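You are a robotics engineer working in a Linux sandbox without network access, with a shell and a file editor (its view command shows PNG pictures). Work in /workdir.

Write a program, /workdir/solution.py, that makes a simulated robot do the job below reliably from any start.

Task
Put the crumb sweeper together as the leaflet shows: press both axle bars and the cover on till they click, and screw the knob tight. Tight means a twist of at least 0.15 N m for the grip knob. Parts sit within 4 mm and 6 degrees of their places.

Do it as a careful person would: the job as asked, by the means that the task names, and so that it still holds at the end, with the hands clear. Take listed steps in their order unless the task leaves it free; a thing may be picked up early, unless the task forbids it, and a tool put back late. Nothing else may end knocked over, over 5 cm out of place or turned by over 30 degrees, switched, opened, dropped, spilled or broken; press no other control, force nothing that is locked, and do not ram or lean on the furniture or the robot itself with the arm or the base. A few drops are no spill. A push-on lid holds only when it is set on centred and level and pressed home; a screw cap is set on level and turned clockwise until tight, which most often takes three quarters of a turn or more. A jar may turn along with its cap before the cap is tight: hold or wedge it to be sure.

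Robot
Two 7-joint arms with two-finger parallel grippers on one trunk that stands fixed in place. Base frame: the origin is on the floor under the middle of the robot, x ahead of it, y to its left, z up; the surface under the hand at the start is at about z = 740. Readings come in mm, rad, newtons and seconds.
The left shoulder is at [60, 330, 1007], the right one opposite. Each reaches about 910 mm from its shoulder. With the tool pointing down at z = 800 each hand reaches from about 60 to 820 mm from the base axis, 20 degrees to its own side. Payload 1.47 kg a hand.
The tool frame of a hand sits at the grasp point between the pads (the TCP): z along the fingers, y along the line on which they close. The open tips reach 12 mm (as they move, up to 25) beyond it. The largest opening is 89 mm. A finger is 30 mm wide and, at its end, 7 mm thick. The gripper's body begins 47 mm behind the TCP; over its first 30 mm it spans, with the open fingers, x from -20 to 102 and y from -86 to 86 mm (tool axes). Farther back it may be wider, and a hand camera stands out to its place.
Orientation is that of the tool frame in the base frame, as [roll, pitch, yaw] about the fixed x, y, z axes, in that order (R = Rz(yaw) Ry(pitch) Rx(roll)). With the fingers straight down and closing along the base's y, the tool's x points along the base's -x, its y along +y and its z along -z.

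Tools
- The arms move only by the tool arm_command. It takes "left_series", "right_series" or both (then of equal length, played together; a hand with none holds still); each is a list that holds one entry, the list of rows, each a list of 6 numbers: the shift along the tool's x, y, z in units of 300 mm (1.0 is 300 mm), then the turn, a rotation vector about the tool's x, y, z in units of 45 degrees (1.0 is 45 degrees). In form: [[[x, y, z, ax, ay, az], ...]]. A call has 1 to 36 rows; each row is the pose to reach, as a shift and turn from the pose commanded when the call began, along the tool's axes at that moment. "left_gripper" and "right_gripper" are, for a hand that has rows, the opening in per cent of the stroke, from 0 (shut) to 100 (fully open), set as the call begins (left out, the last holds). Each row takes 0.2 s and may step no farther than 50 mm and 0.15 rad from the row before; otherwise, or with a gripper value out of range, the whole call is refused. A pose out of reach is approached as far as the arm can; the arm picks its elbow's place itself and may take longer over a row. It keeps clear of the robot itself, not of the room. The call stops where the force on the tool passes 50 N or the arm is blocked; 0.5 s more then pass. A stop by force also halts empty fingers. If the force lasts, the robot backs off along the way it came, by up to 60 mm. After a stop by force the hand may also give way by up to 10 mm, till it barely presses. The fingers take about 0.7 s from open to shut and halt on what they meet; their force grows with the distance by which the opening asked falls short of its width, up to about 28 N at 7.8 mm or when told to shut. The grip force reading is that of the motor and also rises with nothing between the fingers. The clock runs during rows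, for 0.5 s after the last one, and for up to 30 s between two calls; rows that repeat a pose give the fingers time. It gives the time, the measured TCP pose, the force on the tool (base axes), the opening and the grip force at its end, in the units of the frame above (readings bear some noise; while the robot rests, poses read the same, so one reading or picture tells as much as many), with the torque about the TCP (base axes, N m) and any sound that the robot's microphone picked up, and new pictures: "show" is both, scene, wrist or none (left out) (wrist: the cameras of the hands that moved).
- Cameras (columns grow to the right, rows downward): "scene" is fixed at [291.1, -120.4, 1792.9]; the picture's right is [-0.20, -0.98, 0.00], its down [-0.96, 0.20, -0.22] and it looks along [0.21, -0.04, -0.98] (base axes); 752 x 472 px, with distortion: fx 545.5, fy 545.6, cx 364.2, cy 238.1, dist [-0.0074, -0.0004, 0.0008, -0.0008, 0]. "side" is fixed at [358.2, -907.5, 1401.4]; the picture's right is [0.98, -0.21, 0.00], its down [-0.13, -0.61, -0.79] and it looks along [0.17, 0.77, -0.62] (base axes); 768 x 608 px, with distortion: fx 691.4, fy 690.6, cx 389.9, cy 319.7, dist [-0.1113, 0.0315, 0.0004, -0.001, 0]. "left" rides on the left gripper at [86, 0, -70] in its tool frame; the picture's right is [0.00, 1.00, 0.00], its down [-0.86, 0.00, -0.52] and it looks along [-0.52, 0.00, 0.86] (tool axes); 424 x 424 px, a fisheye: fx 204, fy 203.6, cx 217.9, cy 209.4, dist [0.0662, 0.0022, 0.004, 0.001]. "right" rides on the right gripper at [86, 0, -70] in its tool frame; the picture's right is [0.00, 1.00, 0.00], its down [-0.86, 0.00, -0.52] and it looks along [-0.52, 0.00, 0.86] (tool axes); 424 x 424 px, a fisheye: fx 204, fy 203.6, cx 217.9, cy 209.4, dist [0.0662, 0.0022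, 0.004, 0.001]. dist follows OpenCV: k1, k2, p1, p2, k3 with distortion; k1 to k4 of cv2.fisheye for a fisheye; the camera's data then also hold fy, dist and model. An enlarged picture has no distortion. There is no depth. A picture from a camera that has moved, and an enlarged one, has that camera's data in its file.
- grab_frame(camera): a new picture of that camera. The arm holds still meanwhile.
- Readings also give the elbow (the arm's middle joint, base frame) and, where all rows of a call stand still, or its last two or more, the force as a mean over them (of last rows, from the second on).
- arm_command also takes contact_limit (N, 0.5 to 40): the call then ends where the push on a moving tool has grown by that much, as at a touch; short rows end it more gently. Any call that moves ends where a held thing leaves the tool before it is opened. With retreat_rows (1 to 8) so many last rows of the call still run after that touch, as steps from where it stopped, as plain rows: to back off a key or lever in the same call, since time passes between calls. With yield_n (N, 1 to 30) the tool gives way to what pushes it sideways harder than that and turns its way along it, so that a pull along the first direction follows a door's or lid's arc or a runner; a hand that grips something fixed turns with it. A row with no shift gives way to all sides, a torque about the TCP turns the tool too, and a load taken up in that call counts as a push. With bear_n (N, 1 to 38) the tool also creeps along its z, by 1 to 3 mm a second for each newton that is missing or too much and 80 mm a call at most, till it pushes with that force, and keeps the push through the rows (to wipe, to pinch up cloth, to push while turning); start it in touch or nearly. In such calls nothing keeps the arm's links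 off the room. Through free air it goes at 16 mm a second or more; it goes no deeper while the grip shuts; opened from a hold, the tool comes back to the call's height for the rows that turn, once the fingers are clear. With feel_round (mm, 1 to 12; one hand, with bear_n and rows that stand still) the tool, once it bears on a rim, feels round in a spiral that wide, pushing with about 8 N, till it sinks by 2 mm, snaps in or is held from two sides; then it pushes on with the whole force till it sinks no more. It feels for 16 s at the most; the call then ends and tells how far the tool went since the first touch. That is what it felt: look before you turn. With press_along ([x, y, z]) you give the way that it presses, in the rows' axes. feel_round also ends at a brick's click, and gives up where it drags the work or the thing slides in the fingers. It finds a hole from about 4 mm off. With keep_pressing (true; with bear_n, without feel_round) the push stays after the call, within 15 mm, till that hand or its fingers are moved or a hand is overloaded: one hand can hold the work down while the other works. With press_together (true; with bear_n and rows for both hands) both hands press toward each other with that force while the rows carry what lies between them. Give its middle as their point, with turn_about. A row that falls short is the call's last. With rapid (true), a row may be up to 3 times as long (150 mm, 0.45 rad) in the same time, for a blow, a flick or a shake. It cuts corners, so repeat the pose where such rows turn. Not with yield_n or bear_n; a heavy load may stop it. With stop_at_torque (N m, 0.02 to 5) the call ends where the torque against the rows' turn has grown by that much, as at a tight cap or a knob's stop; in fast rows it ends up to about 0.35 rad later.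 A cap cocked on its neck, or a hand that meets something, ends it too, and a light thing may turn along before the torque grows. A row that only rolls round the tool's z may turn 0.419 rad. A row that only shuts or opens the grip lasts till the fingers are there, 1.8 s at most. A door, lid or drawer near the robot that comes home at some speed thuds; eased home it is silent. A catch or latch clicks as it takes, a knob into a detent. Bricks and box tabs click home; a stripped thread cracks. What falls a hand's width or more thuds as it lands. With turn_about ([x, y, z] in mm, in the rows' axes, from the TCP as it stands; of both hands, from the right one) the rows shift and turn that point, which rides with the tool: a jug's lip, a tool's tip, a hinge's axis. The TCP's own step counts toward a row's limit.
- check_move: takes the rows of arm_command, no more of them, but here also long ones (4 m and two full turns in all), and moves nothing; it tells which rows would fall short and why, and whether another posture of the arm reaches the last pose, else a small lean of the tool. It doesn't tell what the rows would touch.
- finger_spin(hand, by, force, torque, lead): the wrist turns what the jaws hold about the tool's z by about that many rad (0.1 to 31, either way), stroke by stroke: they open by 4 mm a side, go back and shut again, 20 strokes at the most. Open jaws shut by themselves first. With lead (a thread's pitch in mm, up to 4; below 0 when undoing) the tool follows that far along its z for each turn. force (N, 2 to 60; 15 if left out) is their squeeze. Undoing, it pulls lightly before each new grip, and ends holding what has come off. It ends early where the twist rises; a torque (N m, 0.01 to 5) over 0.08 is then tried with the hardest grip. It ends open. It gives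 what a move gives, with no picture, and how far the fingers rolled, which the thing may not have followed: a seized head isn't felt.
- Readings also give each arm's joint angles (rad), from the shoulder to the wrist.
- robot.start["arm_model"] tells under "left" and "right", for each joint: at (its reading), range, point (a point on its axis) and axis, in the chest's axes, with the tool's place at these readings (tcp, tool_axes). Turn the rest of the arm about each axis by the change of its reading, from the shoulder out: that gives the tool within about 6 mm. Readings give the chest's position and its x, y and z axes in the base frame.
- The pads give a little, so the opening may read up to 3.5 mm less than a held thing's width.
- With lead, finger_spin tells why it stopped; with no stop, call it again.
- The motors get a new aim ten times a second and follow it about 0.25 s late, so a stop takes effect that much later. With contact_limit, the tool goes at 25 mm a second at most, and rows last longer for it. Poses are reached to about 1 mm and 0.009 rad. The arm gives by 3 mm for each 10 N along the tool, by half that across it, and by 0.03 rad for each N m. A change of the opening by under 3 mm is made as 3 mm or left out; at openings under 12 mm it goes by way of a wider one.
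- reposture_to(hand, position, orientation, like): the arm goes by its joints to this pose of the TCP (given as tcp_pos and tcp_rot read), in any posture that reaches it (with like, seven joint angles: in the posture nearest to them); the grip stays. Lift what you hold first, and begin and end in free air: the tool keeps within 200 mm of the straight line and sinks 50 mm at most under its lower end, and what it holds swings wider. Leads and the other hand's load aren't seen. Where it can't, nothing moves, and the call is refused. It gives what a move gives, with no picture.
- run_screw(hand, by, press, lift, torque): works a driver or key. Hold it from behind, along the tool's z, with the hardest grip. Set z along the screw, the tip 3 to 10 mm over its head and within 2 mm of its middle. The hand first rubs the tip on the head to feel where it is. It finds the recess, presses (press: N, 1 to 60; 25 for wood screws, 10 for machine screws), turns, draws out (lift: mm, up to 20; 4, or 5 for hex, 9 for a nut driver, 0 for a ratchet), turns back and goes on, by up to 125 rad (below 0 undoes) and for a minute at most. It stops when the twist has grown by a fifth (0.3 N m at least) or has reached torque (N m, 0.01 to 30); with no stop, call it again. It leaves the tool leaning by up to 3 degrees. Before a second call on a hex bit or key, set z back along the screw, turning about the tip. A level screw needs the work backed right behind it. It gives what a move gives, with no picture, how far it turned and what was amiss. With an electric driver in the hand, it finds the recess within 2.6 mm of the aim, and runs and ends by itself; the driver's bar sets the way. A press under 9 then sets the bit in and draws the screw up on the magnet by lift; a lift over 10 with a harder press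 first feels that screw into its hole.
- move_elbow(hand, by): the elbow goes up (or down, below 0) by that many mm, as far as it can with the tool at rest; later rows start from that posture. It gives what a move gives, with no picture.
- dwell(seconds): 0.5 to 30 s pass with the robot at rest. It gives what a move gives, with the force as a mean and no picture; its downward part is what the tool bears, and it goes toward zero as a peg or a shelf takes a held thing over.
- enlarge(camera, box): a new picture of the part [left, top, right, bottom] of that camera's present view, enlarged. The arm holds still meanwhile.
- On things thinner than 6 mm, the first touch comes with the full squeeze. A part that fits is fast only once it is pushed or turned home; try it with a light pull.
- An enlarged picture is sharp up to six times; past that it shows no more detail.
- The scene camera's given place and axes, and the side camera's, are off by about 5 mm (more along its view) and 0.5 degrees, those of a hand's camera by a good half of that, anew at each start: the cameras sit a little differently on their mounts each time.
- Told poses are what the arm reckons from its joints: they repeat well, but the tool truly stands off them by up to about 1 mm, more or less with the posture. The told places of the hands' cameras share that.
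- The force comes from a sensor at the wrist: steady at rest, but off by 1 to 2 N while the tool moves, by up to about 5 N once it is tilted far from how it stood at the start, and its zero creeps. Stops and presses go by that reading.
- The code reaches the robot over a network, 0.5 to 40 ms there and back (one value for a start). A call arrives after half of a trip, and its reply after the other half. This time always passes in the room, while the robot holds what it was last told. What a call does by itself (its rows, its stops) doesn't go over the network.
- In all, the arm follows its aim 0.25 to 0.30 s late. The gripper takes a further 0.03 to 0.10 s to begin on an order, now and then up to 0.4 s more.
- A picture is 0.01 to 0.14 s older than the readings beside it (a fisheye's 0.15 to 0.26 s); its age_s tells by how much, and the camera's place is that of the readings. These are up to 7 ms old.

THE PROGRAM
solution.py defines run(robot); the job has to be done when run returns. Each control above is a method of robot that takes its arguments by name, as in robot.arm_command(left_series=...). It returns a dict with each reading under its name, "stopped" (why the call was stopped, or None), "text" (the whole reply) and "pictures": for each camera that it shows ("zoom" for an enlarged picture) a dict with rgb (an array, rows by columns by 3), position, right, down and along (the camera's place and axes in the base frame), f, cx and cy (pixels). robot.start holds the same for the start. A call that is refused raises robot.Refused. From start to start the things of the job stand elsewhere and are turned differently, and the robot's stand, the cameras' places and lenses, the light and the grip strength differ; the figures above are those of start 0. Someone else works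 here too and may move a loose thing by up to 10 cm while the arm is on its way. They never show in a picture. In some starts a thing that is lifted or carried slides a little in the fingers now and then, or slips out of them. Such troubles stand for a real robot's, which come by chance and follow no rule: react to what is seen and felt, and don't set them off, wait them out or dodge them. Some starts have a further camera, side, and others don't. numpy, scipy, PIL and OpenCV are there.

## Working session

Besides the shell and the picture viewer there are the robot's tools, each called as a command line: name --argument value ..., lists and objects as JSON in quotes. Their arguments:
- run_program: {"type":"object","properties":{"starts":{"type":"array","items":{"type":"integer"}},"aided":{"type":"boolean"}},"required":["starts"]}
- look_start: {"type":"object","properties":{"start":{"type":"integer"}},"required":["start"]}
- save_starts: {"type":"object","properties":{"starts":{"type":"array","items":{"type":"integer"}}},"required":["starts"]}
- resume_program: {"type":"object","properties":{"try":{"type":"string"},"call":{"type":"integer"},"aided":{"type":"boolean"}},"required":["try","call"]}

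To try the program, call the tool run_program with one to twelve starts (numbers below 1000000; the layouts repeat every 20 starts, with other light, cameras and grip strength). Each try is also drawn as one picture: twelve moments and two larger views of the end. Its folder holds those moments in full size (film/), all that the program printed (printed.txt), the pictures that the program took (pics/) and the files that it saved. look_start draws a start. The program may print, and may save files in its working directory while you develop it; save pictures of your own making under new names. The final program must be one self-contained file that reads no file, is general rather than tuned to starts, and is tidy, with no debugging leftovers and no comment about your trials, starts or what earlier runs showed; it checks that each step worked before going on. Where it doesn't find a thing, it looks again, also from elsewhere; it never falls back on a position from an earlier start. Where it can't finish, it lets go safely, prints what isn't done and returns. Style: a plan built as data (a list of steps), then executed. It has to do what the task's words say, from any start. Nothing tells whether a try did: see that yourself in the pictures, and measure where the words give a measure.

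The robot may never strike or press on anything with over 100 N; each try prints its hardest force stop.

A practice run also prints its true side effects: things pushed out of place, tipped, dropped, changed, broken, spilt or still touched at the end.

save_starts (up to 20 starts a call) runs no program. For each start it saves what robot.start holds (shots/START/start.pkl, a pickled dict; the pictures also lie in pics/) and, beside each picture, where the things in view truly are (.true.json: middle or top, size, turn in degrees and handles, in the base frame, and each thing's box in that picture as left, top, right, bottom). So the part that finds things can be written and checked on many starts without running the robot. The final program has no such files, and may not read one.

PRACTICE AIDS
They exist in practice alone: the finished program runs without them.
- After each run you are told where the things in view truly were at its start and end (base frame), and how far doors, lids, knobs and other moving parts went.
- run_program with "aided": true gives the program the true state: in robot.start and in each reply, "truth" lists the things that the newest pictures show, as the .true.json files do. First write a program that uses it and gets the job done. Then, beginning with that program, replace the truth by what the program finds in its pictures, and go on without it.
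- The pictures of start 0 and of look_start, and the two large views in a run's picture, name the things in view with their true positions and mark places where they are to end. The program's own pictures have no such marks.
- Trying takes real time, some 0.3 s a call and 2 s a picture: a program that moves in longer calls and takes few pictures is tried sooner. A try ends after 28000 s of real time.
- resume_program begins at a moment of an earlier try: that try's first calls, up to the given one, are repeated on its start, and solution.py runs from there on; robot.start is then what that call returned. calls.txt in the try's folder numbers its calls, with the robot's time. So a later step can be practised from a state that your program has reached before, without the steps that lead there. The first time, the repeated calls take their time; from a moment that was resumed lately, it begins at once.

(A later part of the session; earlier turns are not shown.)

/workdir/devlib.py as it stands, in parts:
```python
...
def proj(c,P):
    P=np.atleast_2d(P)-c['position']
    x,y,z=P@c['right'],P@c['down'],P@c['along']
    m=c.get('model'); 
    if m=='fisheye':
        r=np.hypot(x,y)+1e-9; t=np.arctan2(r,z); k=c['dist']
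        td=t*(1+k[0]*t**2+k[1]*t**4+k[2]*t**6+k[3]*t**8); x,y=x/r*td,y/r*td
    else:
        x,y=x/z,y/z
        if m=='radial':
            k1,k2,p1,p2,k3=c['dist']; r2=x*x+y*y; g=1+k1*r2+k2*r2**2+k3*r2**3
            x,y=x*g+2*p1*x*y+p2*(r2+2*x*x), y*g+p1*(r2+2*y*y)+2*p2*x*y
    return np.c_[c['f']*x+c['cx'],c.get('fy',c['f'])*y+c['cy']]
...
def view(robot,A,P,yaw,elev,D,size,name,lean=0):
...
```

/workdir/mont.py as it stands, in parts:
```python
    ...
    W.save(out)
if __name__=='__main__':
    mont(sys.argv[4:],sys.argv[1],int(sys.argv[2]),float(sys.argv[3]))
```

View /workdir/v/a.png

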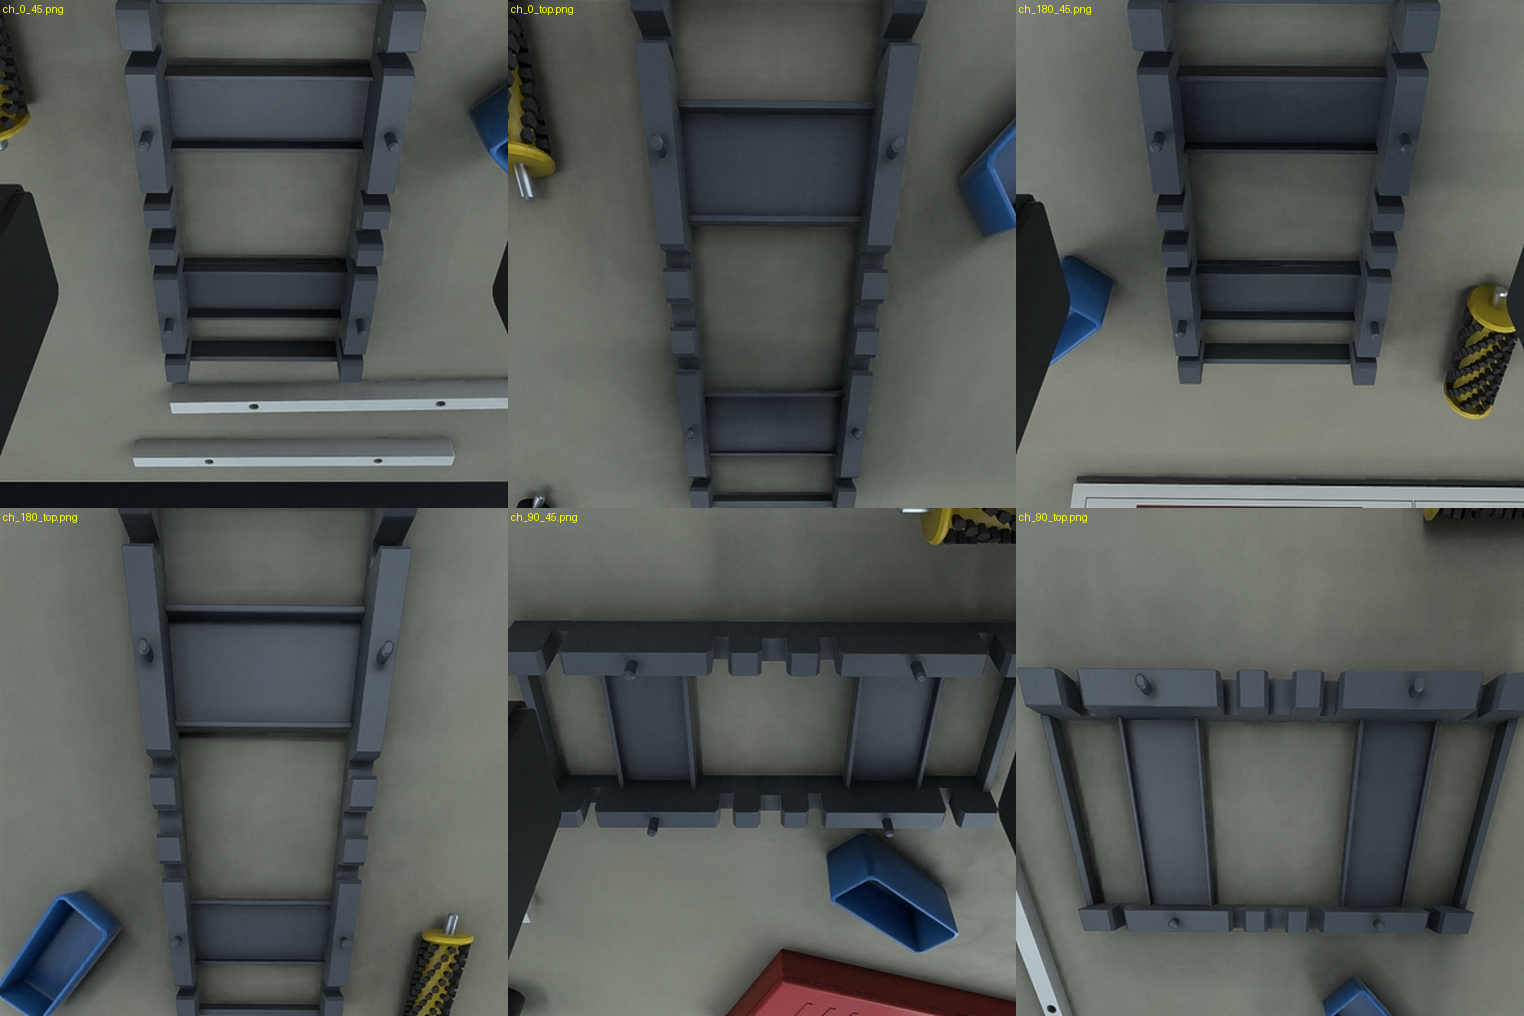

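View /workdir/v/b.png

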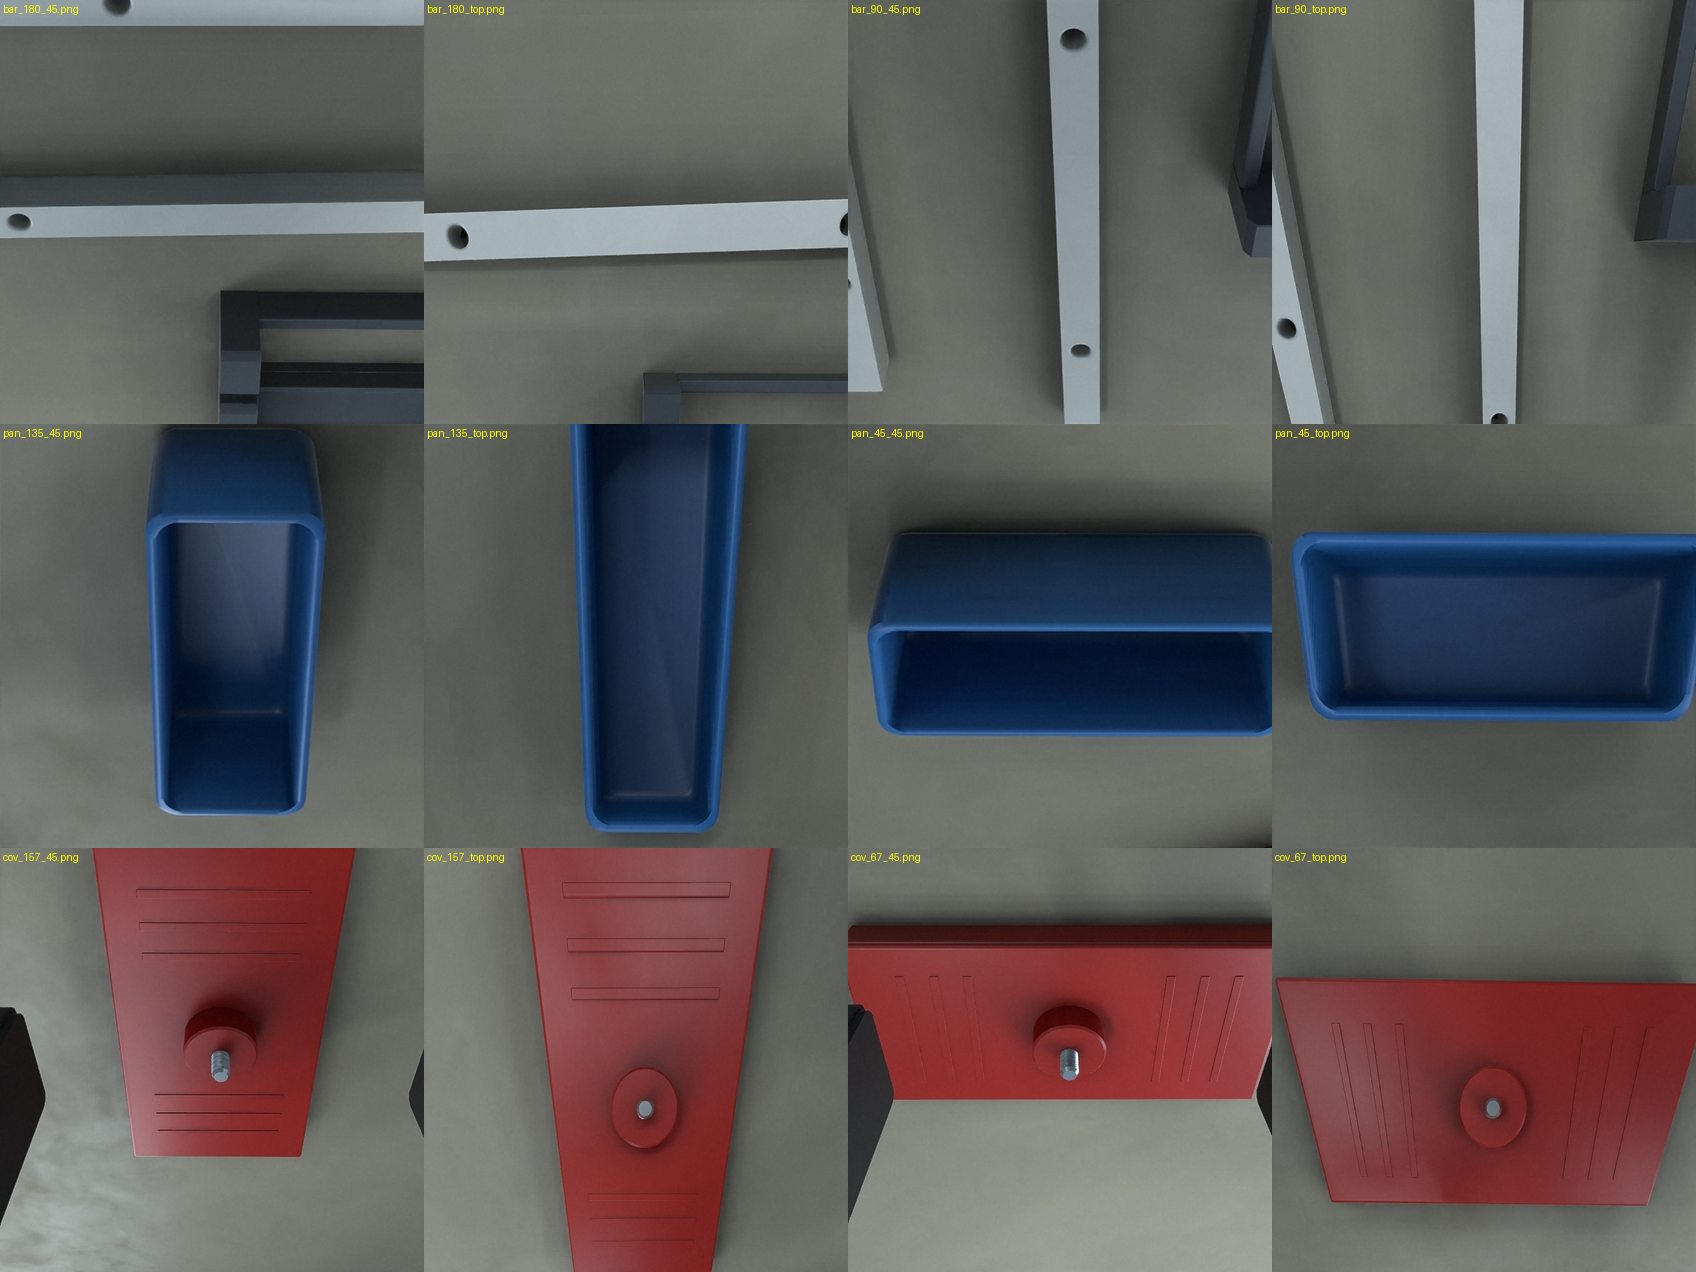

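View /workdir/v/c.png

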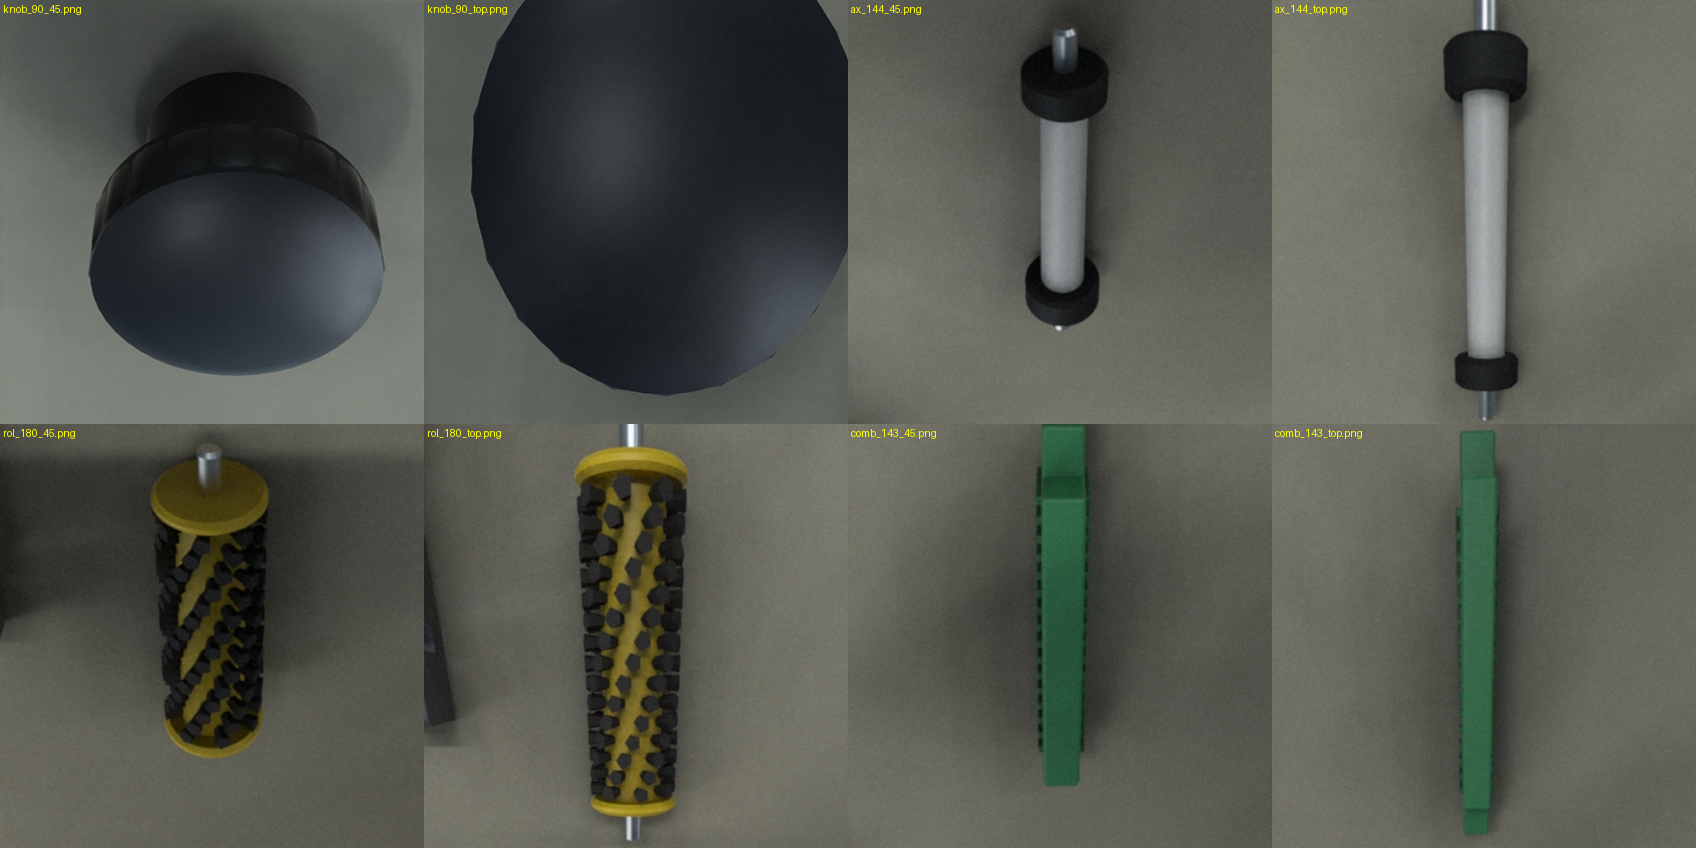

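```bash
cd /workdir; cat > ortho.py <<'E'
import sys,pickle,numpy as np,cv2,math
from devlib import proj
def ortho(c,origin,ax,ay,w,h,s):
    xs=np.arange(-w/2,w/2,1/s); ys=np.arange(-h/2,h/2,1/s)
    X,Y=np.meshgrid(xs,ys)
    P=np.array(origin)+X.reshape(-1,1)*ax+Y.reshape(-1,1)*ay
    uv=proj(c,P).astype(np.float32).reshape(X.shape+(2,))
    im=cv2.remap(c['rgb'],uv[...,0],uv[...,1],cv2.INTER_CUBIC)
    im=np.clip(im*1.7,0,255).astype(np.uint8)
    for x in range(int(-w/2//10*10),int(w/2)+1,5):
        u=int(round((x+w/2)*s)); cv2.line(im,(u,0),(u,8 if x%10 else 14),(255,255,0),1)
        if x%10==0: cv2.putText(im,str(x),(u-8,26),0,0.35,(255,255,0))
    for y in range(int(-h/2//10*10),int(h/2)+1,5):
        u=int(round((y+h/2)*s)); cv2.line(im,(0,u),(8 if y%10 else 14,u),(255,255,0),1)
        if y%10==0: cv2.putText(im,str(y),(16,u+4),0,0.35,(255,255,0))
    return im
if __name__=='__main__':
    R='runs/005_start7/'
    L=lambda n:pickle.load(open(R+n+'.pkl','rb'))
    ex,ey,ez=np.eye(3)
    a=ortho(L('ch_90_top'),[510,27,760],ex,-ey,210,110,7)
    b=ortho(L('ch_90_45'),[510,27+46,755],ex,-ez,210,50,7)
    cv2.imwrite('v/a.png',np.vstack([a,b])[...,::-1])
E
python3 ortho.py
```

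```text
(no output)
```

View /workdir/v/a.png

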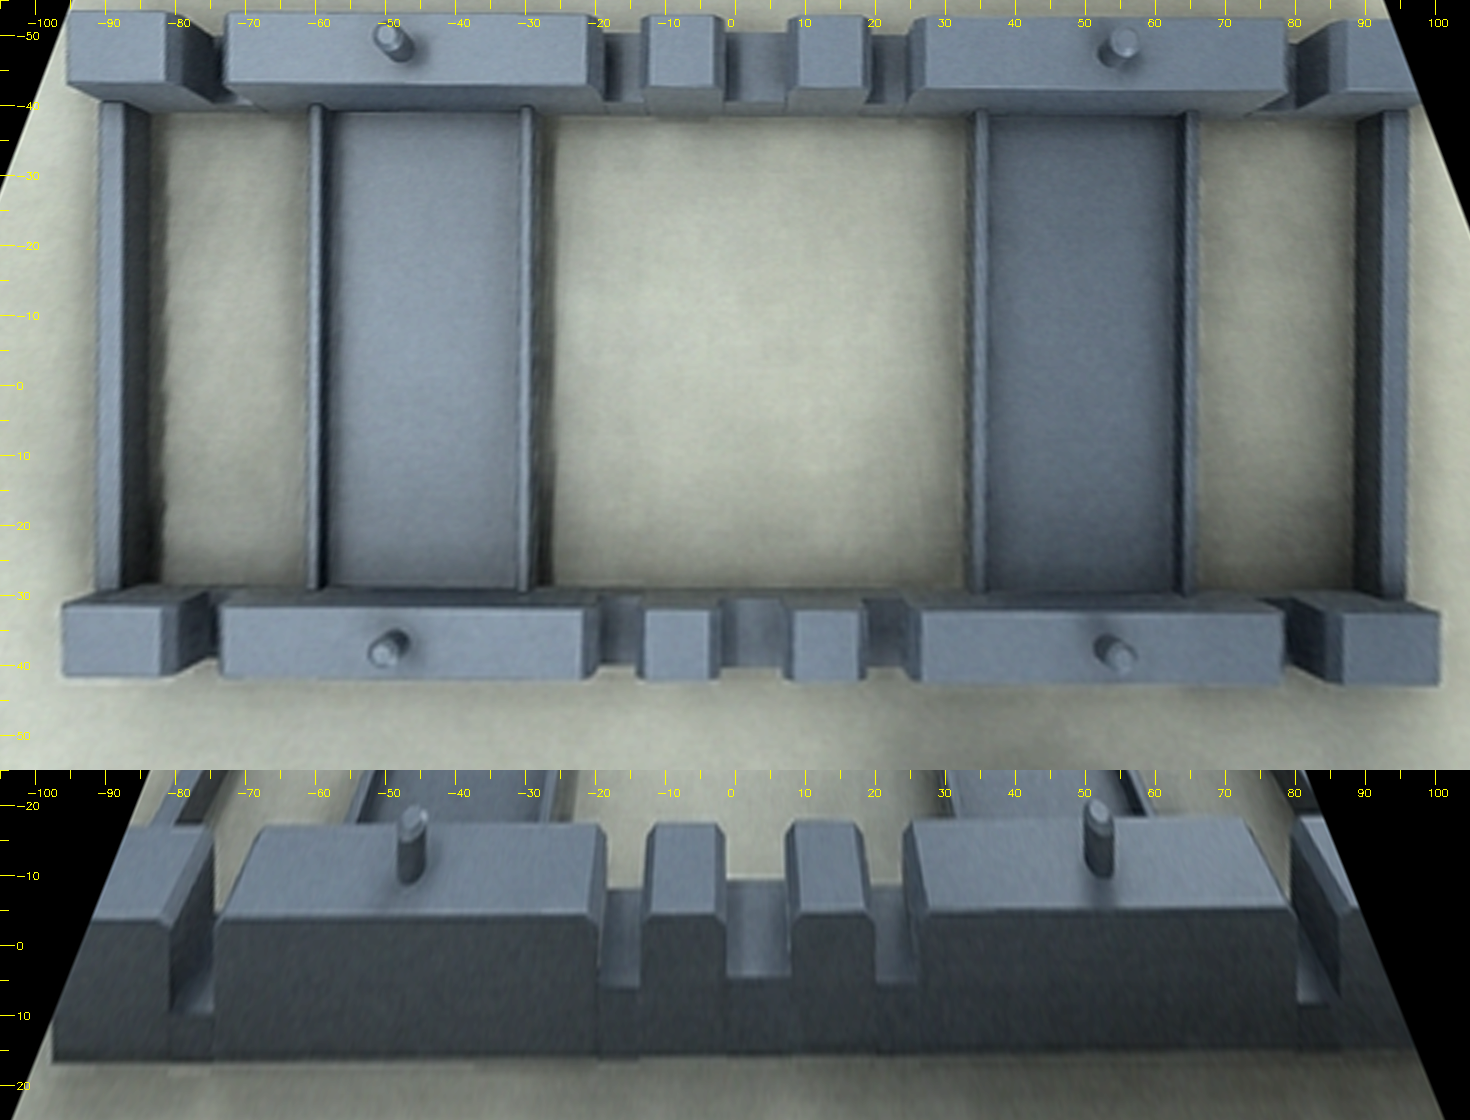

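```bash
mkdir -p /workdir/src; cd /workdir; cat > src/a_head.py <<'E'
"""Assembles the crumb sweeper as its leaflet shows.

Every part is known by a small solid model. Parts are found by colour in a plan view of the table
and then measured by fitting the model's edges to a hand camera's picture. A held part and the
place it goes to are measured in the same picture, and each part is set down by touch.
Lengths are in mm, forces in N, angles in rad.
"""
import math
from collections import namedtuple

import cv2
import numpy as np
from scipy.spatial.transform import Rotation

TABLE_Z = 740.0
EX, EY, EZ = np.eye(3)


# ---------------------------------------------------------------- poses (4 x 4 matrices)

def pose(position=(0, 0, 0), turn=(0, 0, 0)):
    T = np.eye(4)
    T[:3, :3] = Rotation.from_rotvec(np.array(turn, float)).as_matrix()
    T[:3, 3] = position
    return T


def flat(x, y, z, yaw=0.0):
    return pose((x, y, z), (0, 0, yaw))


def inverse(T):
    return np.linalg.inv(T)


def carry(T, points):
    return points @ T[:3, :3].T + T[:3, 3]


def raised(T, height):
    return pose((0, 0, height)) @ T


def turn_of(T):
    return Rotation.from_matrix(T[:3, :3]).as_rotvec()


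def yaw_of(T):
    return math.atan2(T[1, 0], T[0, 0])


def wrap(angle, period=2 * math.pi):
    return (angle + period / 2) % period - period / 2


def norm(v):
    return float(np.linalg.norm(v))


def unit(v):
    return v / np.maximum(np.linalg.norm(v, axis=-1, keepdims=True), 1e-9)

E
cat > src/b_solid.py <<'E'

# ---------------------------------------------------------------- solid models

# Rough colour of each surface; only the sense of the contrast between two of them is used.
PAINT = {"table": (115, 115, 100), "grey": (72, 80, 90), "black": (28, 29, 32),
         "white": (175, 185, 188), "steel": (140, 148, 155), "yellow": (140, 120, 25),
         "green": (45, 110, 70), "blue": (35, 72, 125), "red": (145, 40, 42),
         "bristle": (50, 47, 36), "unknown": (0, 0, 0)}
PAINTS = list(PAINT)
COLOUR_AXES = np.array([[1 / 3, 1 / 3, 1 / 3], [1, -1, 0], [-0.5, -0.5, 1]], np.float32)
TINTS = np.array(list(PAINT.values()), np.float32) @ COLOUR_AXES.T
TABLE, UNKNOWN = PAINTS.index("table"), PAINTS.index("unknown")


class Solid:
    """A convex body spanned between rings of equally many corners."""

    def __init__(self, paint, rings):
        rings = np.array(rings, float)
        m, n = rings.shape[:2]
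        self.paint = PAINTS.index(paint)
        self.corners = rings.reshape(-1, 3)
        a, b = rings[:-1], np.roll(rings[1:], -1, 1)
        sides = np.cross(b - a, rings[1:] - np.roll(rings[:-1], -1, 1)).reshape(-1, 3)
        caps = [np.cross(r - r[0], np.roll(r, -1, 0) - r[0]).sum(0) for r in rings[[0, -1]]]
        self.normals = unit(np.vstack([sides, caps]))
        on_face = np.vstack([a.reshape(-1, 3), rings[0, 0], rings[-1, 0]])
        outward = np.sign((self.normals * (on_face - self.corners.mean(0))).sum(1))
        self.normals *= outward[:, None]
        self.offsets = (self.normals * on_face).sum(1)
        edges = []
        for i in range(m):
            for j in range(n):
                below = (i - 1) * n + j if i else (m - 1) * n
                above = i * n + j if i < m - 1 else (m - 1) * n + 1
                edges.append((i * n + j, i * n + (j + 1) % n, below, above))
                if i < m - 1:
                    edges.append((i * n + j, (i + 1) * n + j, i * n + j, i * n + (j - 1) % n))
        self.edges = np.array(edges)
        faces = self.normals[self.edges[:, 2:]]
        self.sharp = (faces[:, 0] * faces[:, 1]).sum(1) < 0.8
        self.centre = (self.corners.min(0) + self.corners.max(0)) / 2
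        self.radius = np.linalg.norm(self.corners - self.centre, axis=1).max()


def box(paint, xs, ys, zs):
    outline = [(xs[0], ys[0]), (xs[1], ys[0]), (xs[1], ys[1]), (xs[0], ys[1])]
    return Solid(paint, [[(x, y, z) for x, y in outline] for z in zs])


def turned(paint, profile, axis=2, at=(0, 0, 0), sides=28):
    """A body of revolution; the profile lists (place along the axis, radius)."""
    angles = np.arange(sides) * 2 * math.pi / sides
    rings = [np.c_[r * np.cos(angles), r * np.sin(angles), np.full(sides, h)] for h, r in profile]
    return Solid(paint, np.roll(rings, axis - 2, 2) + at)


def rounded(paint, levels):
    """A block with round upright corners; levels list (z, half length, half width, radius)."""
    rings = []
    for z, x, y, r in levels:
        rings.append([(sx * (x - r) + r * math.cos(a), sy * (y - r) + r * math.sin(a), z)
                      for k, (sx, sy) in enumerate([(1, 1), (-1, 1), (-1, -1), (1, -1)])
                      for a in (k + np.arange(4) / 3) * math.pi / 2])
    return Solid(paint, rings)


def first_hits(bodies, eye, rays):
    """Distance, paint and surface normal of what each ray meets; bodies are (solids, pose)."""
    reach = np.full(len(rays), np.inf)
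    paint = np.full(len(rays), TABLE)
    normal = np.tile(EZ, (len(rays), 1))
    for solids, T in bodies:
        start, along = carry(inverse(T), eye), rays @ T[:3, :3]
        for solid in solids:
            to_centre = solid.centre - start
            near = np.flatnonzero(to_centre @ to_centre - (along @ to_centre) ** 2 < solid.radius ** 2)
            if not near.size:
                continue
            slope = along[near] @ solid.normals.T
            slope[slope == 0] = 1e-12
            crossing = (solid.offsets - solid.normals @ start) / slope
            entries = np.where(slope < 0, crossing, -np.inf)
            face, entry = entries.argmax(1), entries.max(1)
            leave = np.where(slope > 0, crossing, np.inf).min(1)
            hit = (entry < leave) & (entry > 0) & (entry < reach[near])
            reach[near[hit]] = entry[hit]
            paint[near[hit]] = solid.paint
            normal[near[hit]] = solid.normals[face[hit]] @ T[:3, :3].T
    return reach, paint, normal


def edge_samples(solids, eye, spacing):
    """Points and directions along the creases and outlines that face the eye (model axes)."""
    points, tangents = [], []
    for solid in solids:
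        facing = (solid.normals @ eye > solid.offsets)[solid.edges[:, 2:]]
        shown = (facing[:, 0] != facing[:, 1]) | (facing[:, 0] & solid.sharp)
        a, b = solid.corners[solid.edges[shown, 0]], solid.corners[solid.edges[shown, 1]]
        lengths = np.linalg.norm(b - a, axis=1)
        counts = np.diff(np.round(np.r_[0, np.cumsum(lengths)] / spacing)).astype(int)
        which = np.repeat(np.arange(len(a)), counts)
        share = (np.arange(len(which)) - (np.cumsum(counts) - counts)[which] + 0.5) / counts[which]
        points.append(a[which] + share[:, None] * (b - a)[which])
        tangents.append(unit(b - a)[which])
    return np.vstack(points), np.vstack(tangents)

E
cat > src/d_view.py <<'E'

# ---------------------------------------------------------------- pictures and model fitting

Edges = namedtuple("Edges", "points across contrast")
Fit = namedtuple("Fit", "pose support count points targets across weights")


class View:
    """One picture with its camera; `error` corrects the camera's told pose."""

    def __init__(self, picture, error=np.eye(4), hides=()):
        self.rgb = np.asarray(picture["rgb"])
        self.told = np.eye(4)
        axes = np.array([picture["right"], picture["down"], picture["along"]], float).T
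        self.told[:3, :3] = Rotation.from_matrix(axes).as_matrix()
        self.told[:3, 3] = picture["position"]
        self.pose = self.told @ error
        self.focal = np.array([picture["f"], picture.get("fy", picture["f"])], float)
        self.middle = np.array([picture["cx"], picture["cy"]], float)
        self.model, self.dist = picture.get("model"), picture.get("dist")
        self.hides = list(hides)
        self.size = np.array(self.rgb.shape[1::-1])
        self.tints = cv2.GaussianBlur(self.rgb.astype(np.float32), (0, 0), 0.6) @ COLOUR_AXES.T

    @property
    def eye(self):
        return self.pose[:3, 3]

    def project(self, points, camera=None):
        x, y, z = np.moveaxis(carry(inverse(self.pose if camera is None else camera), points), -1, 0)
        if self.model == "fisheye":
            r = np.hypot(x, y) + 1e-9
            angle = np.arctan2(r, z)
            gain = angle * np.polyval([*self.dist[::-1], 1], angle ** 2) / r
            x, y = x * gain, y * gain
        else:
            x, y = x / np.maximum(z, 1), y / np.maximum(z, 1)
            if self.model == "radial":
                k1, k2, p1, p2, k3 = self.dist
                r2 = np.minimum(x * x + y * y, 1.5)
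                gain = np.polyval([k3, k2, k1, 1], r2)
                x, y = (x * gain + 2 * p1 * x * y + p2 * (r2 + 2 * x * x),
                        y * gain + 2 * p2 * x * y + p1 * (r2 + 2 * y * y))
        return np.stack([x, y], -1) * self.focal + self.middle

    def shows(self, pixels, margin=4):
        inside = ((pixels > margin) & (pixels < self.size - 1 - margin)).all(-1)
        if self.model == "fisheye":
            inside &= np.linalg.norm(pixels - self.middle, axis=-1) < 1.1 * self.focal[0]
        return inside

    def sample(self, pixels, image=None):
        """The picture's values at an (n, m, 2) array of pixel places."""
        image = self.tints if image is None else image
        return cv2.remap(image, pixels.astype(np.float32), None, cv2.INTER_LINEAR,
                         borderMode=cv2.BORDER_REPLICATE)

    def mm_per_pixel(self, point):
        step = self.project(np.array([point, point + self.pose[:3, 0]]))
        return 1 / norm(step[1] - step[0])

    def edges(self, solids, T, others=()):
        """The model's edges that this picture should show, with the contrast expected of each."""
        scale = self.mm_per_pixel(T[:3, 3])
        local, tangents = edge_samples(solids, carry(inverse(T), self.eye), max(1.0, 2.5 * scale))
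        points, tangents = carry(T, local), tangents @ T[:3, :3].T
        pixels = self.project(points)
        rays = unit(points - self.eye)
        aside = unit(np.cross(tangents, rays))
        bodies = [(solids, T), *others, *self.hides]
        distance = np.linalg.norm(points - self.eye, axis=1)
        keep = self.shows(pixels) & (first_hits(bodies, self.eye, rays)[0] > distance - 0.3)
        keep &= np.linalg.norm(np.cross(tangents, rays), axis=1) > 0.25
        looks, tints = [], []
        for side in (1, -1):
            for gap in (0.7, 2.2):
                beside = unit(points + side * gap * scale * aside - self.eye)
                _, paint, normal = first_hits(bodies, self.eye, beside)
                keep &= paint != UNKNOWN
                tints.append(TINTS[paint] * (0.6 + 0.4 * np.clip(normal[:, 2:], 0, 1)))
            looks.append((tints[-1] + tints[-2]) / 2)
            keep &= np.linalg.norm(tints[-1] - tints[-2], axis=1) < 25
        contrast = looks[0] - looks[1]
        keep &= np.linalg.norm(contrast, axis=1) > 20
        along = unit(self.project(points + 0.2 * tangents) - pixels)
        across = along[:, ::-1] * (1, -1)
        across *= np.sign((across * (self.project(points + 0.2 * aside) - pixels)).sum(1))[:, None]
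        return Edges(local[keep], across[keep], unit(contrast[keep]))

    def edge_strength(self, edges, T, steps):
        """Contrast in the expected sense at each edge point, so many pixels across the edge."""
        pixels = self.project(carry(T, edges.points))
        places = pixels[:, None] + np.r_[steps[0] - 0.5, steps, steps[-1] + 0.5][:, None] * edges.across[:, None]
        along = edges.across[:, None, ::-1] * (1, -1)
        profile = sum(self.sample(places + k * along) for k in (-1, 0, 1)) / 3
        return pixels, ((profile[:, 2:] - profile[:, :-2]) * edges.contrast[:, None]).sum(2)


def search(view, solids, T, span, others=()):
    """The pose within `span` (shifts and turns in the model's axes) whose edges match best."""
    edges = view.edges(solids, T, others)
    if len(edges.points) < 12:
        return T
    pick = np.linspace(0, len(edges.points) - 1, min(len(edges.points), 220)).astype(int)
    points, across, contrast = (a[pick] for a in edges)
    scale = view.mm_per_pixel(T[:3, 3])
    lever = np.sqrt([(points[:, [1, 2]] ** 2).sum(1).max(), (points[:, [0, 2]] ** 2).sum(1).max(),
                     (points[:, :2] ** 2).sum(1).max()])
    span = np.array(span, float)
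    travel = span * np.r_[1, 1, 1, lever]
    step = max(1.2 * scale, 0.5)
    while np.prod(2 * np.ceil(travel / step) + 1) > 5000:
        step *= 1.15
    blur = max(0.6 * step / scale, 0.7)
    image = cv2.GaussianBlur(view.tints, (0, 0), blur)
    grid = np.stack(np.meshgrid(*[np.linspace(-s, s, 2 * int(n) + 1) for s, n in
                                  zip(span, np.ceil(travel / step))]), -1).reshape(-1, 6)
    turns = Rotation.from_rotvec(grid[:, 3:]).as_matrix()
    pixels = view.project(carry(T, points @ turns.transpose(0, 2, 1) + grid[:, None, :3]))
    rise = view.sample(pixels + blur * across, image) - view.sample(pixels - blur * across, image)
    best = grid[np.tanh((rise * contrast).sum(2) / 20).sum(1).argmax()]
    T = T @ pose(best[:3], best[3:])
    if step > max(2 * scale, 0.8):
        return search(view, solids, T, np.minimum(span, 1.3 * step / np.r_[1, 1, 1, lever]), others)
    return T


def refine(view, solids, T, sigma, others=(), prior=None):
    """Least-squares fit of the model's edges; `sigma` tells how well the prior pose is known."""
    prior = T if prior is None else prior
    sigma = np.maximum(sigma, 1e-5)
    for radius in (3.5, 2.5, 2.0):
        edges = view.edges(solids, T, others)
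        if len(edges.points) < 12:
            return Fit(T, 0.0, 0, None, None, None, None)
        steps = np.arange(-radius - 0.5, radius + 0.6, 0.5)
        pixels, strength = view.edge_strength(edges, T, steps)
        inner = strength[:, 1:-1]
        peaks = (inner >= strength[:, :-2]) & (inner > strength[:, 2:]) & (inner > 2.0)
        k = (peaks * inner * np.exp(-0.5 * (steps[1:-1] / radius) ** 2)).argmax(1)
        rows = np.arange(len(k))
        before, peak, after = (strength[rows, k + i] for i in range(3))
        shift = steps[k + 1] + 0.25 * (before - after) / np.minimum(before - 2 * peak + after, -1e-6)
        found = peaks[rows, k]
        targets = pixels + (found * shift)[:, None] * edges.across
        trust = found * np.clip(peak / 8, 0, 1)

        def misses(U):
            return ((view.project(carry(U, edges.points)) - targets) * edges.across).sum(1)

        for _ in range(4):
            miss = misses(T)
            nudges = np.diag([1e-2] * 3 + [1e-4] * 3)
            slopes = np.stack([(misses(T @ pose(d[:3], d[3:])) - miss) / d.max() for d in nudges], 1)
            weights = trust / (1 + (miss / (0.3 * radius)) ** 2)
            off = inverse(prior) @ T
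            normal = slopes.T * weights @ slopes + np.diag(sigma ** -2)
            step = -np.linalg.solve(normal, slopes.T @ (weights * miss) + np.r_[off[:3, 3], turn_of(off)] / sigma ** 2)
            T = T @ pose(step[:3], step[3:])
    support = float((found & (np.abs(misses(T)) < 1.0)).mean())
    return Fit(T, support, len(k), edges.points, targets, edges.across, weights)

E
cat > dv.py <<'E'
# development helpers
import glob,pickle,json,sys,time
for f in sorted(glob.glob('/workdir/src/*.py')):
    exec(compile(open(f).read(),f,'exec'))
np.set_printoptions(precision=2,suppress=True,linewidth=170)
def loadpic(path):
    if path.endswith('.pkl'): return pickle.load(open(path,'rb'))
    p=json.load(open(path[:-4]+'.json')); p['rgb']=cv2.imread(path)[...,::-1].copy(); return p
def draw(view,fits,s=2,gain=1.4,label=''):
    im=cv2.resize(np.clip(view.rgb[...,::-1]*gain,0,255).astype(np.uint8),None,fx=s,fy=s,interpolation=cv2.INTER_CUBIC)
    for f in fits:
        if f is None or f.points is None: continue
        px=view.project(carry(f.pose,f.points)); m=((px-f.targets)*f.across).sum(1)
        for p,e,w in zip(px,m,f.weights):
            col=(0,255,0) if (w>0 and abs(e)<1) else ((0,200,255) if w>0 else (0,0,255))
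            cv2.circle(im,tuple(np.round(((p+.5)*s-.5)*16).astype(int)),12,col,-1,cv2.LINE_AA,4)
    cv2.putText(im,label,(4,14),0,0.5,(0,255,255))
    return im
def tile(ims,cols,out):
    h=max(i.shape[0] for i in ims); w=max(i.shape[1] for i in ims)
    W=np.zeros((h*((len(ims)+cols-1)//cols),w*cols,3),np.uint8)
    for k,i in enumerate(ims): W[(k//cols)*h:(k//cols)*h+i.shape[0],(k%cols)*w:(k%cols)*w+i.shape[1]]=i
    cv2.imwrite(out,W)
def ps(T): return '[%.2f %.2f %.2f] yaw %.2f tilt %.2f'%(*T[:3,3],math.degrees(yaw_of(T)),math.degrees(math.acos(min(1,abs(T[2,2])))))
E
cat > m1.py <<'E'
exec(open('dv.py').read())
def chassis(p):
    S=[]
    L,Wo,Wi,H,ch=p['L'],p['Wo'],p['Wi'],p['H'],p['ch']
    notches=[(-p['xa'],p['wa'],p['za']),(-p['xr'],p['wa'],p['zr']),(0,p['wc'],p['zc']),(p['xr'],p['wa'],p['zr']),(p['xa'],p['wa'],p['za'])]
    for s in (1,-1):
        ys=(s*Wi,s*Wo)
        stops=[-L]+[x+k*w for x,w,z in notches for k in(-1,1)]+[L]
        for i in range(6):
            a,b=stops[2*i:2*i+2]; ca=ch if i else 0.3; cb=ch if i<5 else 0.3
            prof=[(a,0),(b,0),(b,H-cb),(b-cb,H),(a+ca,H),(a,H-ca)]
            S.append(Solid('grey',[[(x,y,z) for x,z in prof] for y in ys]))
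        for x,w,z in notches: S.append(box('grey',(x-w,x+w),ys,(0,z)))
        for t in (1,-1):
            S.append(turned('grey',[(H,p['pr']),(p['ph']-0.8,p['pr']),(p['ph'],p['pr']-0.6)],at=(t*p['px'],s*(Wo+Wi)/2,0),sides=12))
        y=(-Wi,Wi)
        S.append(box('grey',(s*p['e0'],s*p['e1']),y,(p['ez0'],p['ez1'])))
        S.append(box('grey',(s*p['r0'],s*p['r1']),y,(p['rz0'],p['rz1'])))
        S.append(box('grey',(s*p['r2'],s*p['r3']),y,(p['rz0'],p['rz1'])))
        S.append(box('grey',(s*p['r1'],s*p['r2']),y,(p['rz0'],p['fz'])))
    return S
P=dict(L=96,Wo=46,Wi=36,H=20,ch=1.5,xa=77,xr=19,wa=3,wc=4.2,za=6.5,zr=9.5,zc=11,pr=1.9,ph=27,px=48,e0=92,e1=96,ez0=1,ez1=10,r0=32,r1=34,r2=62,r3=64,rz0=1,rz1=8,fz=3)
if __name__=='__main__':
    ims=[]
    for n in sorted(glob.glob('runs/005_start7/ch_*.pkl')):
        v=View(loadpic(n)); S=chassis(P); t=time.time()
        T=search(v,S,flat(510,27,740,0),[8,8,4,0,0,0.0]); t1=time.time()
        f=refine(v,S,T,np.array([5,5,5,.02,.02,.05])); f=refine(v,S,f.pose,np.array([5,5,5,.02,.02,.05]))
        print(n,ps(T),'->',ps(f.pose),f.support,f.count,t1-t,time.time()-t1)
        ims.append(draw(v,[f],1.4))
    tile(ims,3,'v/a.png')
E
python3 m1.py
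```

```text
runs/005_start7/ch_0_45.pkl [513.20 23.00 744.00] yaw 0.00 tilt 0.00 -> [515.73 23.00 746.66] yaw -0.39 tilt 0.23 0.719856336582863 1949 0.35274720191955566 0.30623507499694824
runs/005_start7/ch_0_top.pkl [515.60 22.20 744.00] yaw 0.00 tilt 0.00 -> [515.59 22.66 746.16] yaw -0.41 tilt 0.25 0.5595818815331011 1435 0.2206733226776123 0.25855445861816406
runs/005_start7/ch_180_45.pkl [505.20 28.60 744.00] yaw 0.00 tilt 0.00 -> [503.04 29.27 745.99] yaw -0.40 tilt 0.20 0.6787909836065574 1952 0.21422076225280762 0.30764126777648926
runs/005_start7/ch_180_top.pkl [502.80 29.40 744.00] yaw 0.00 tilt 0.00 -> [503.00 29.27 746.75] yaw -0.44 tilt 0.39 0.6712611991729841 1451 0.213287353515625 0.2577180862426758
runs/005_start7/ch_90_45.pkl [513.20 30.20 744.00] yaw 0.00 tilt 0.00 -> [512.77 31.59 746.38] yaw -0.44 tilt 0.31 0.7174666006927264 2021 0.28516316413879395 0.31024813652038574
runs/005_start7/ch_90_top.pkl [512.40 32.60 744.00] yaw 0.00 tilt 0.00 -> [512.57 32.18 746.12] yaw -0.38 tilt 0.23 0.78 1700 0.20859599113464355 0.26140379905700684
```

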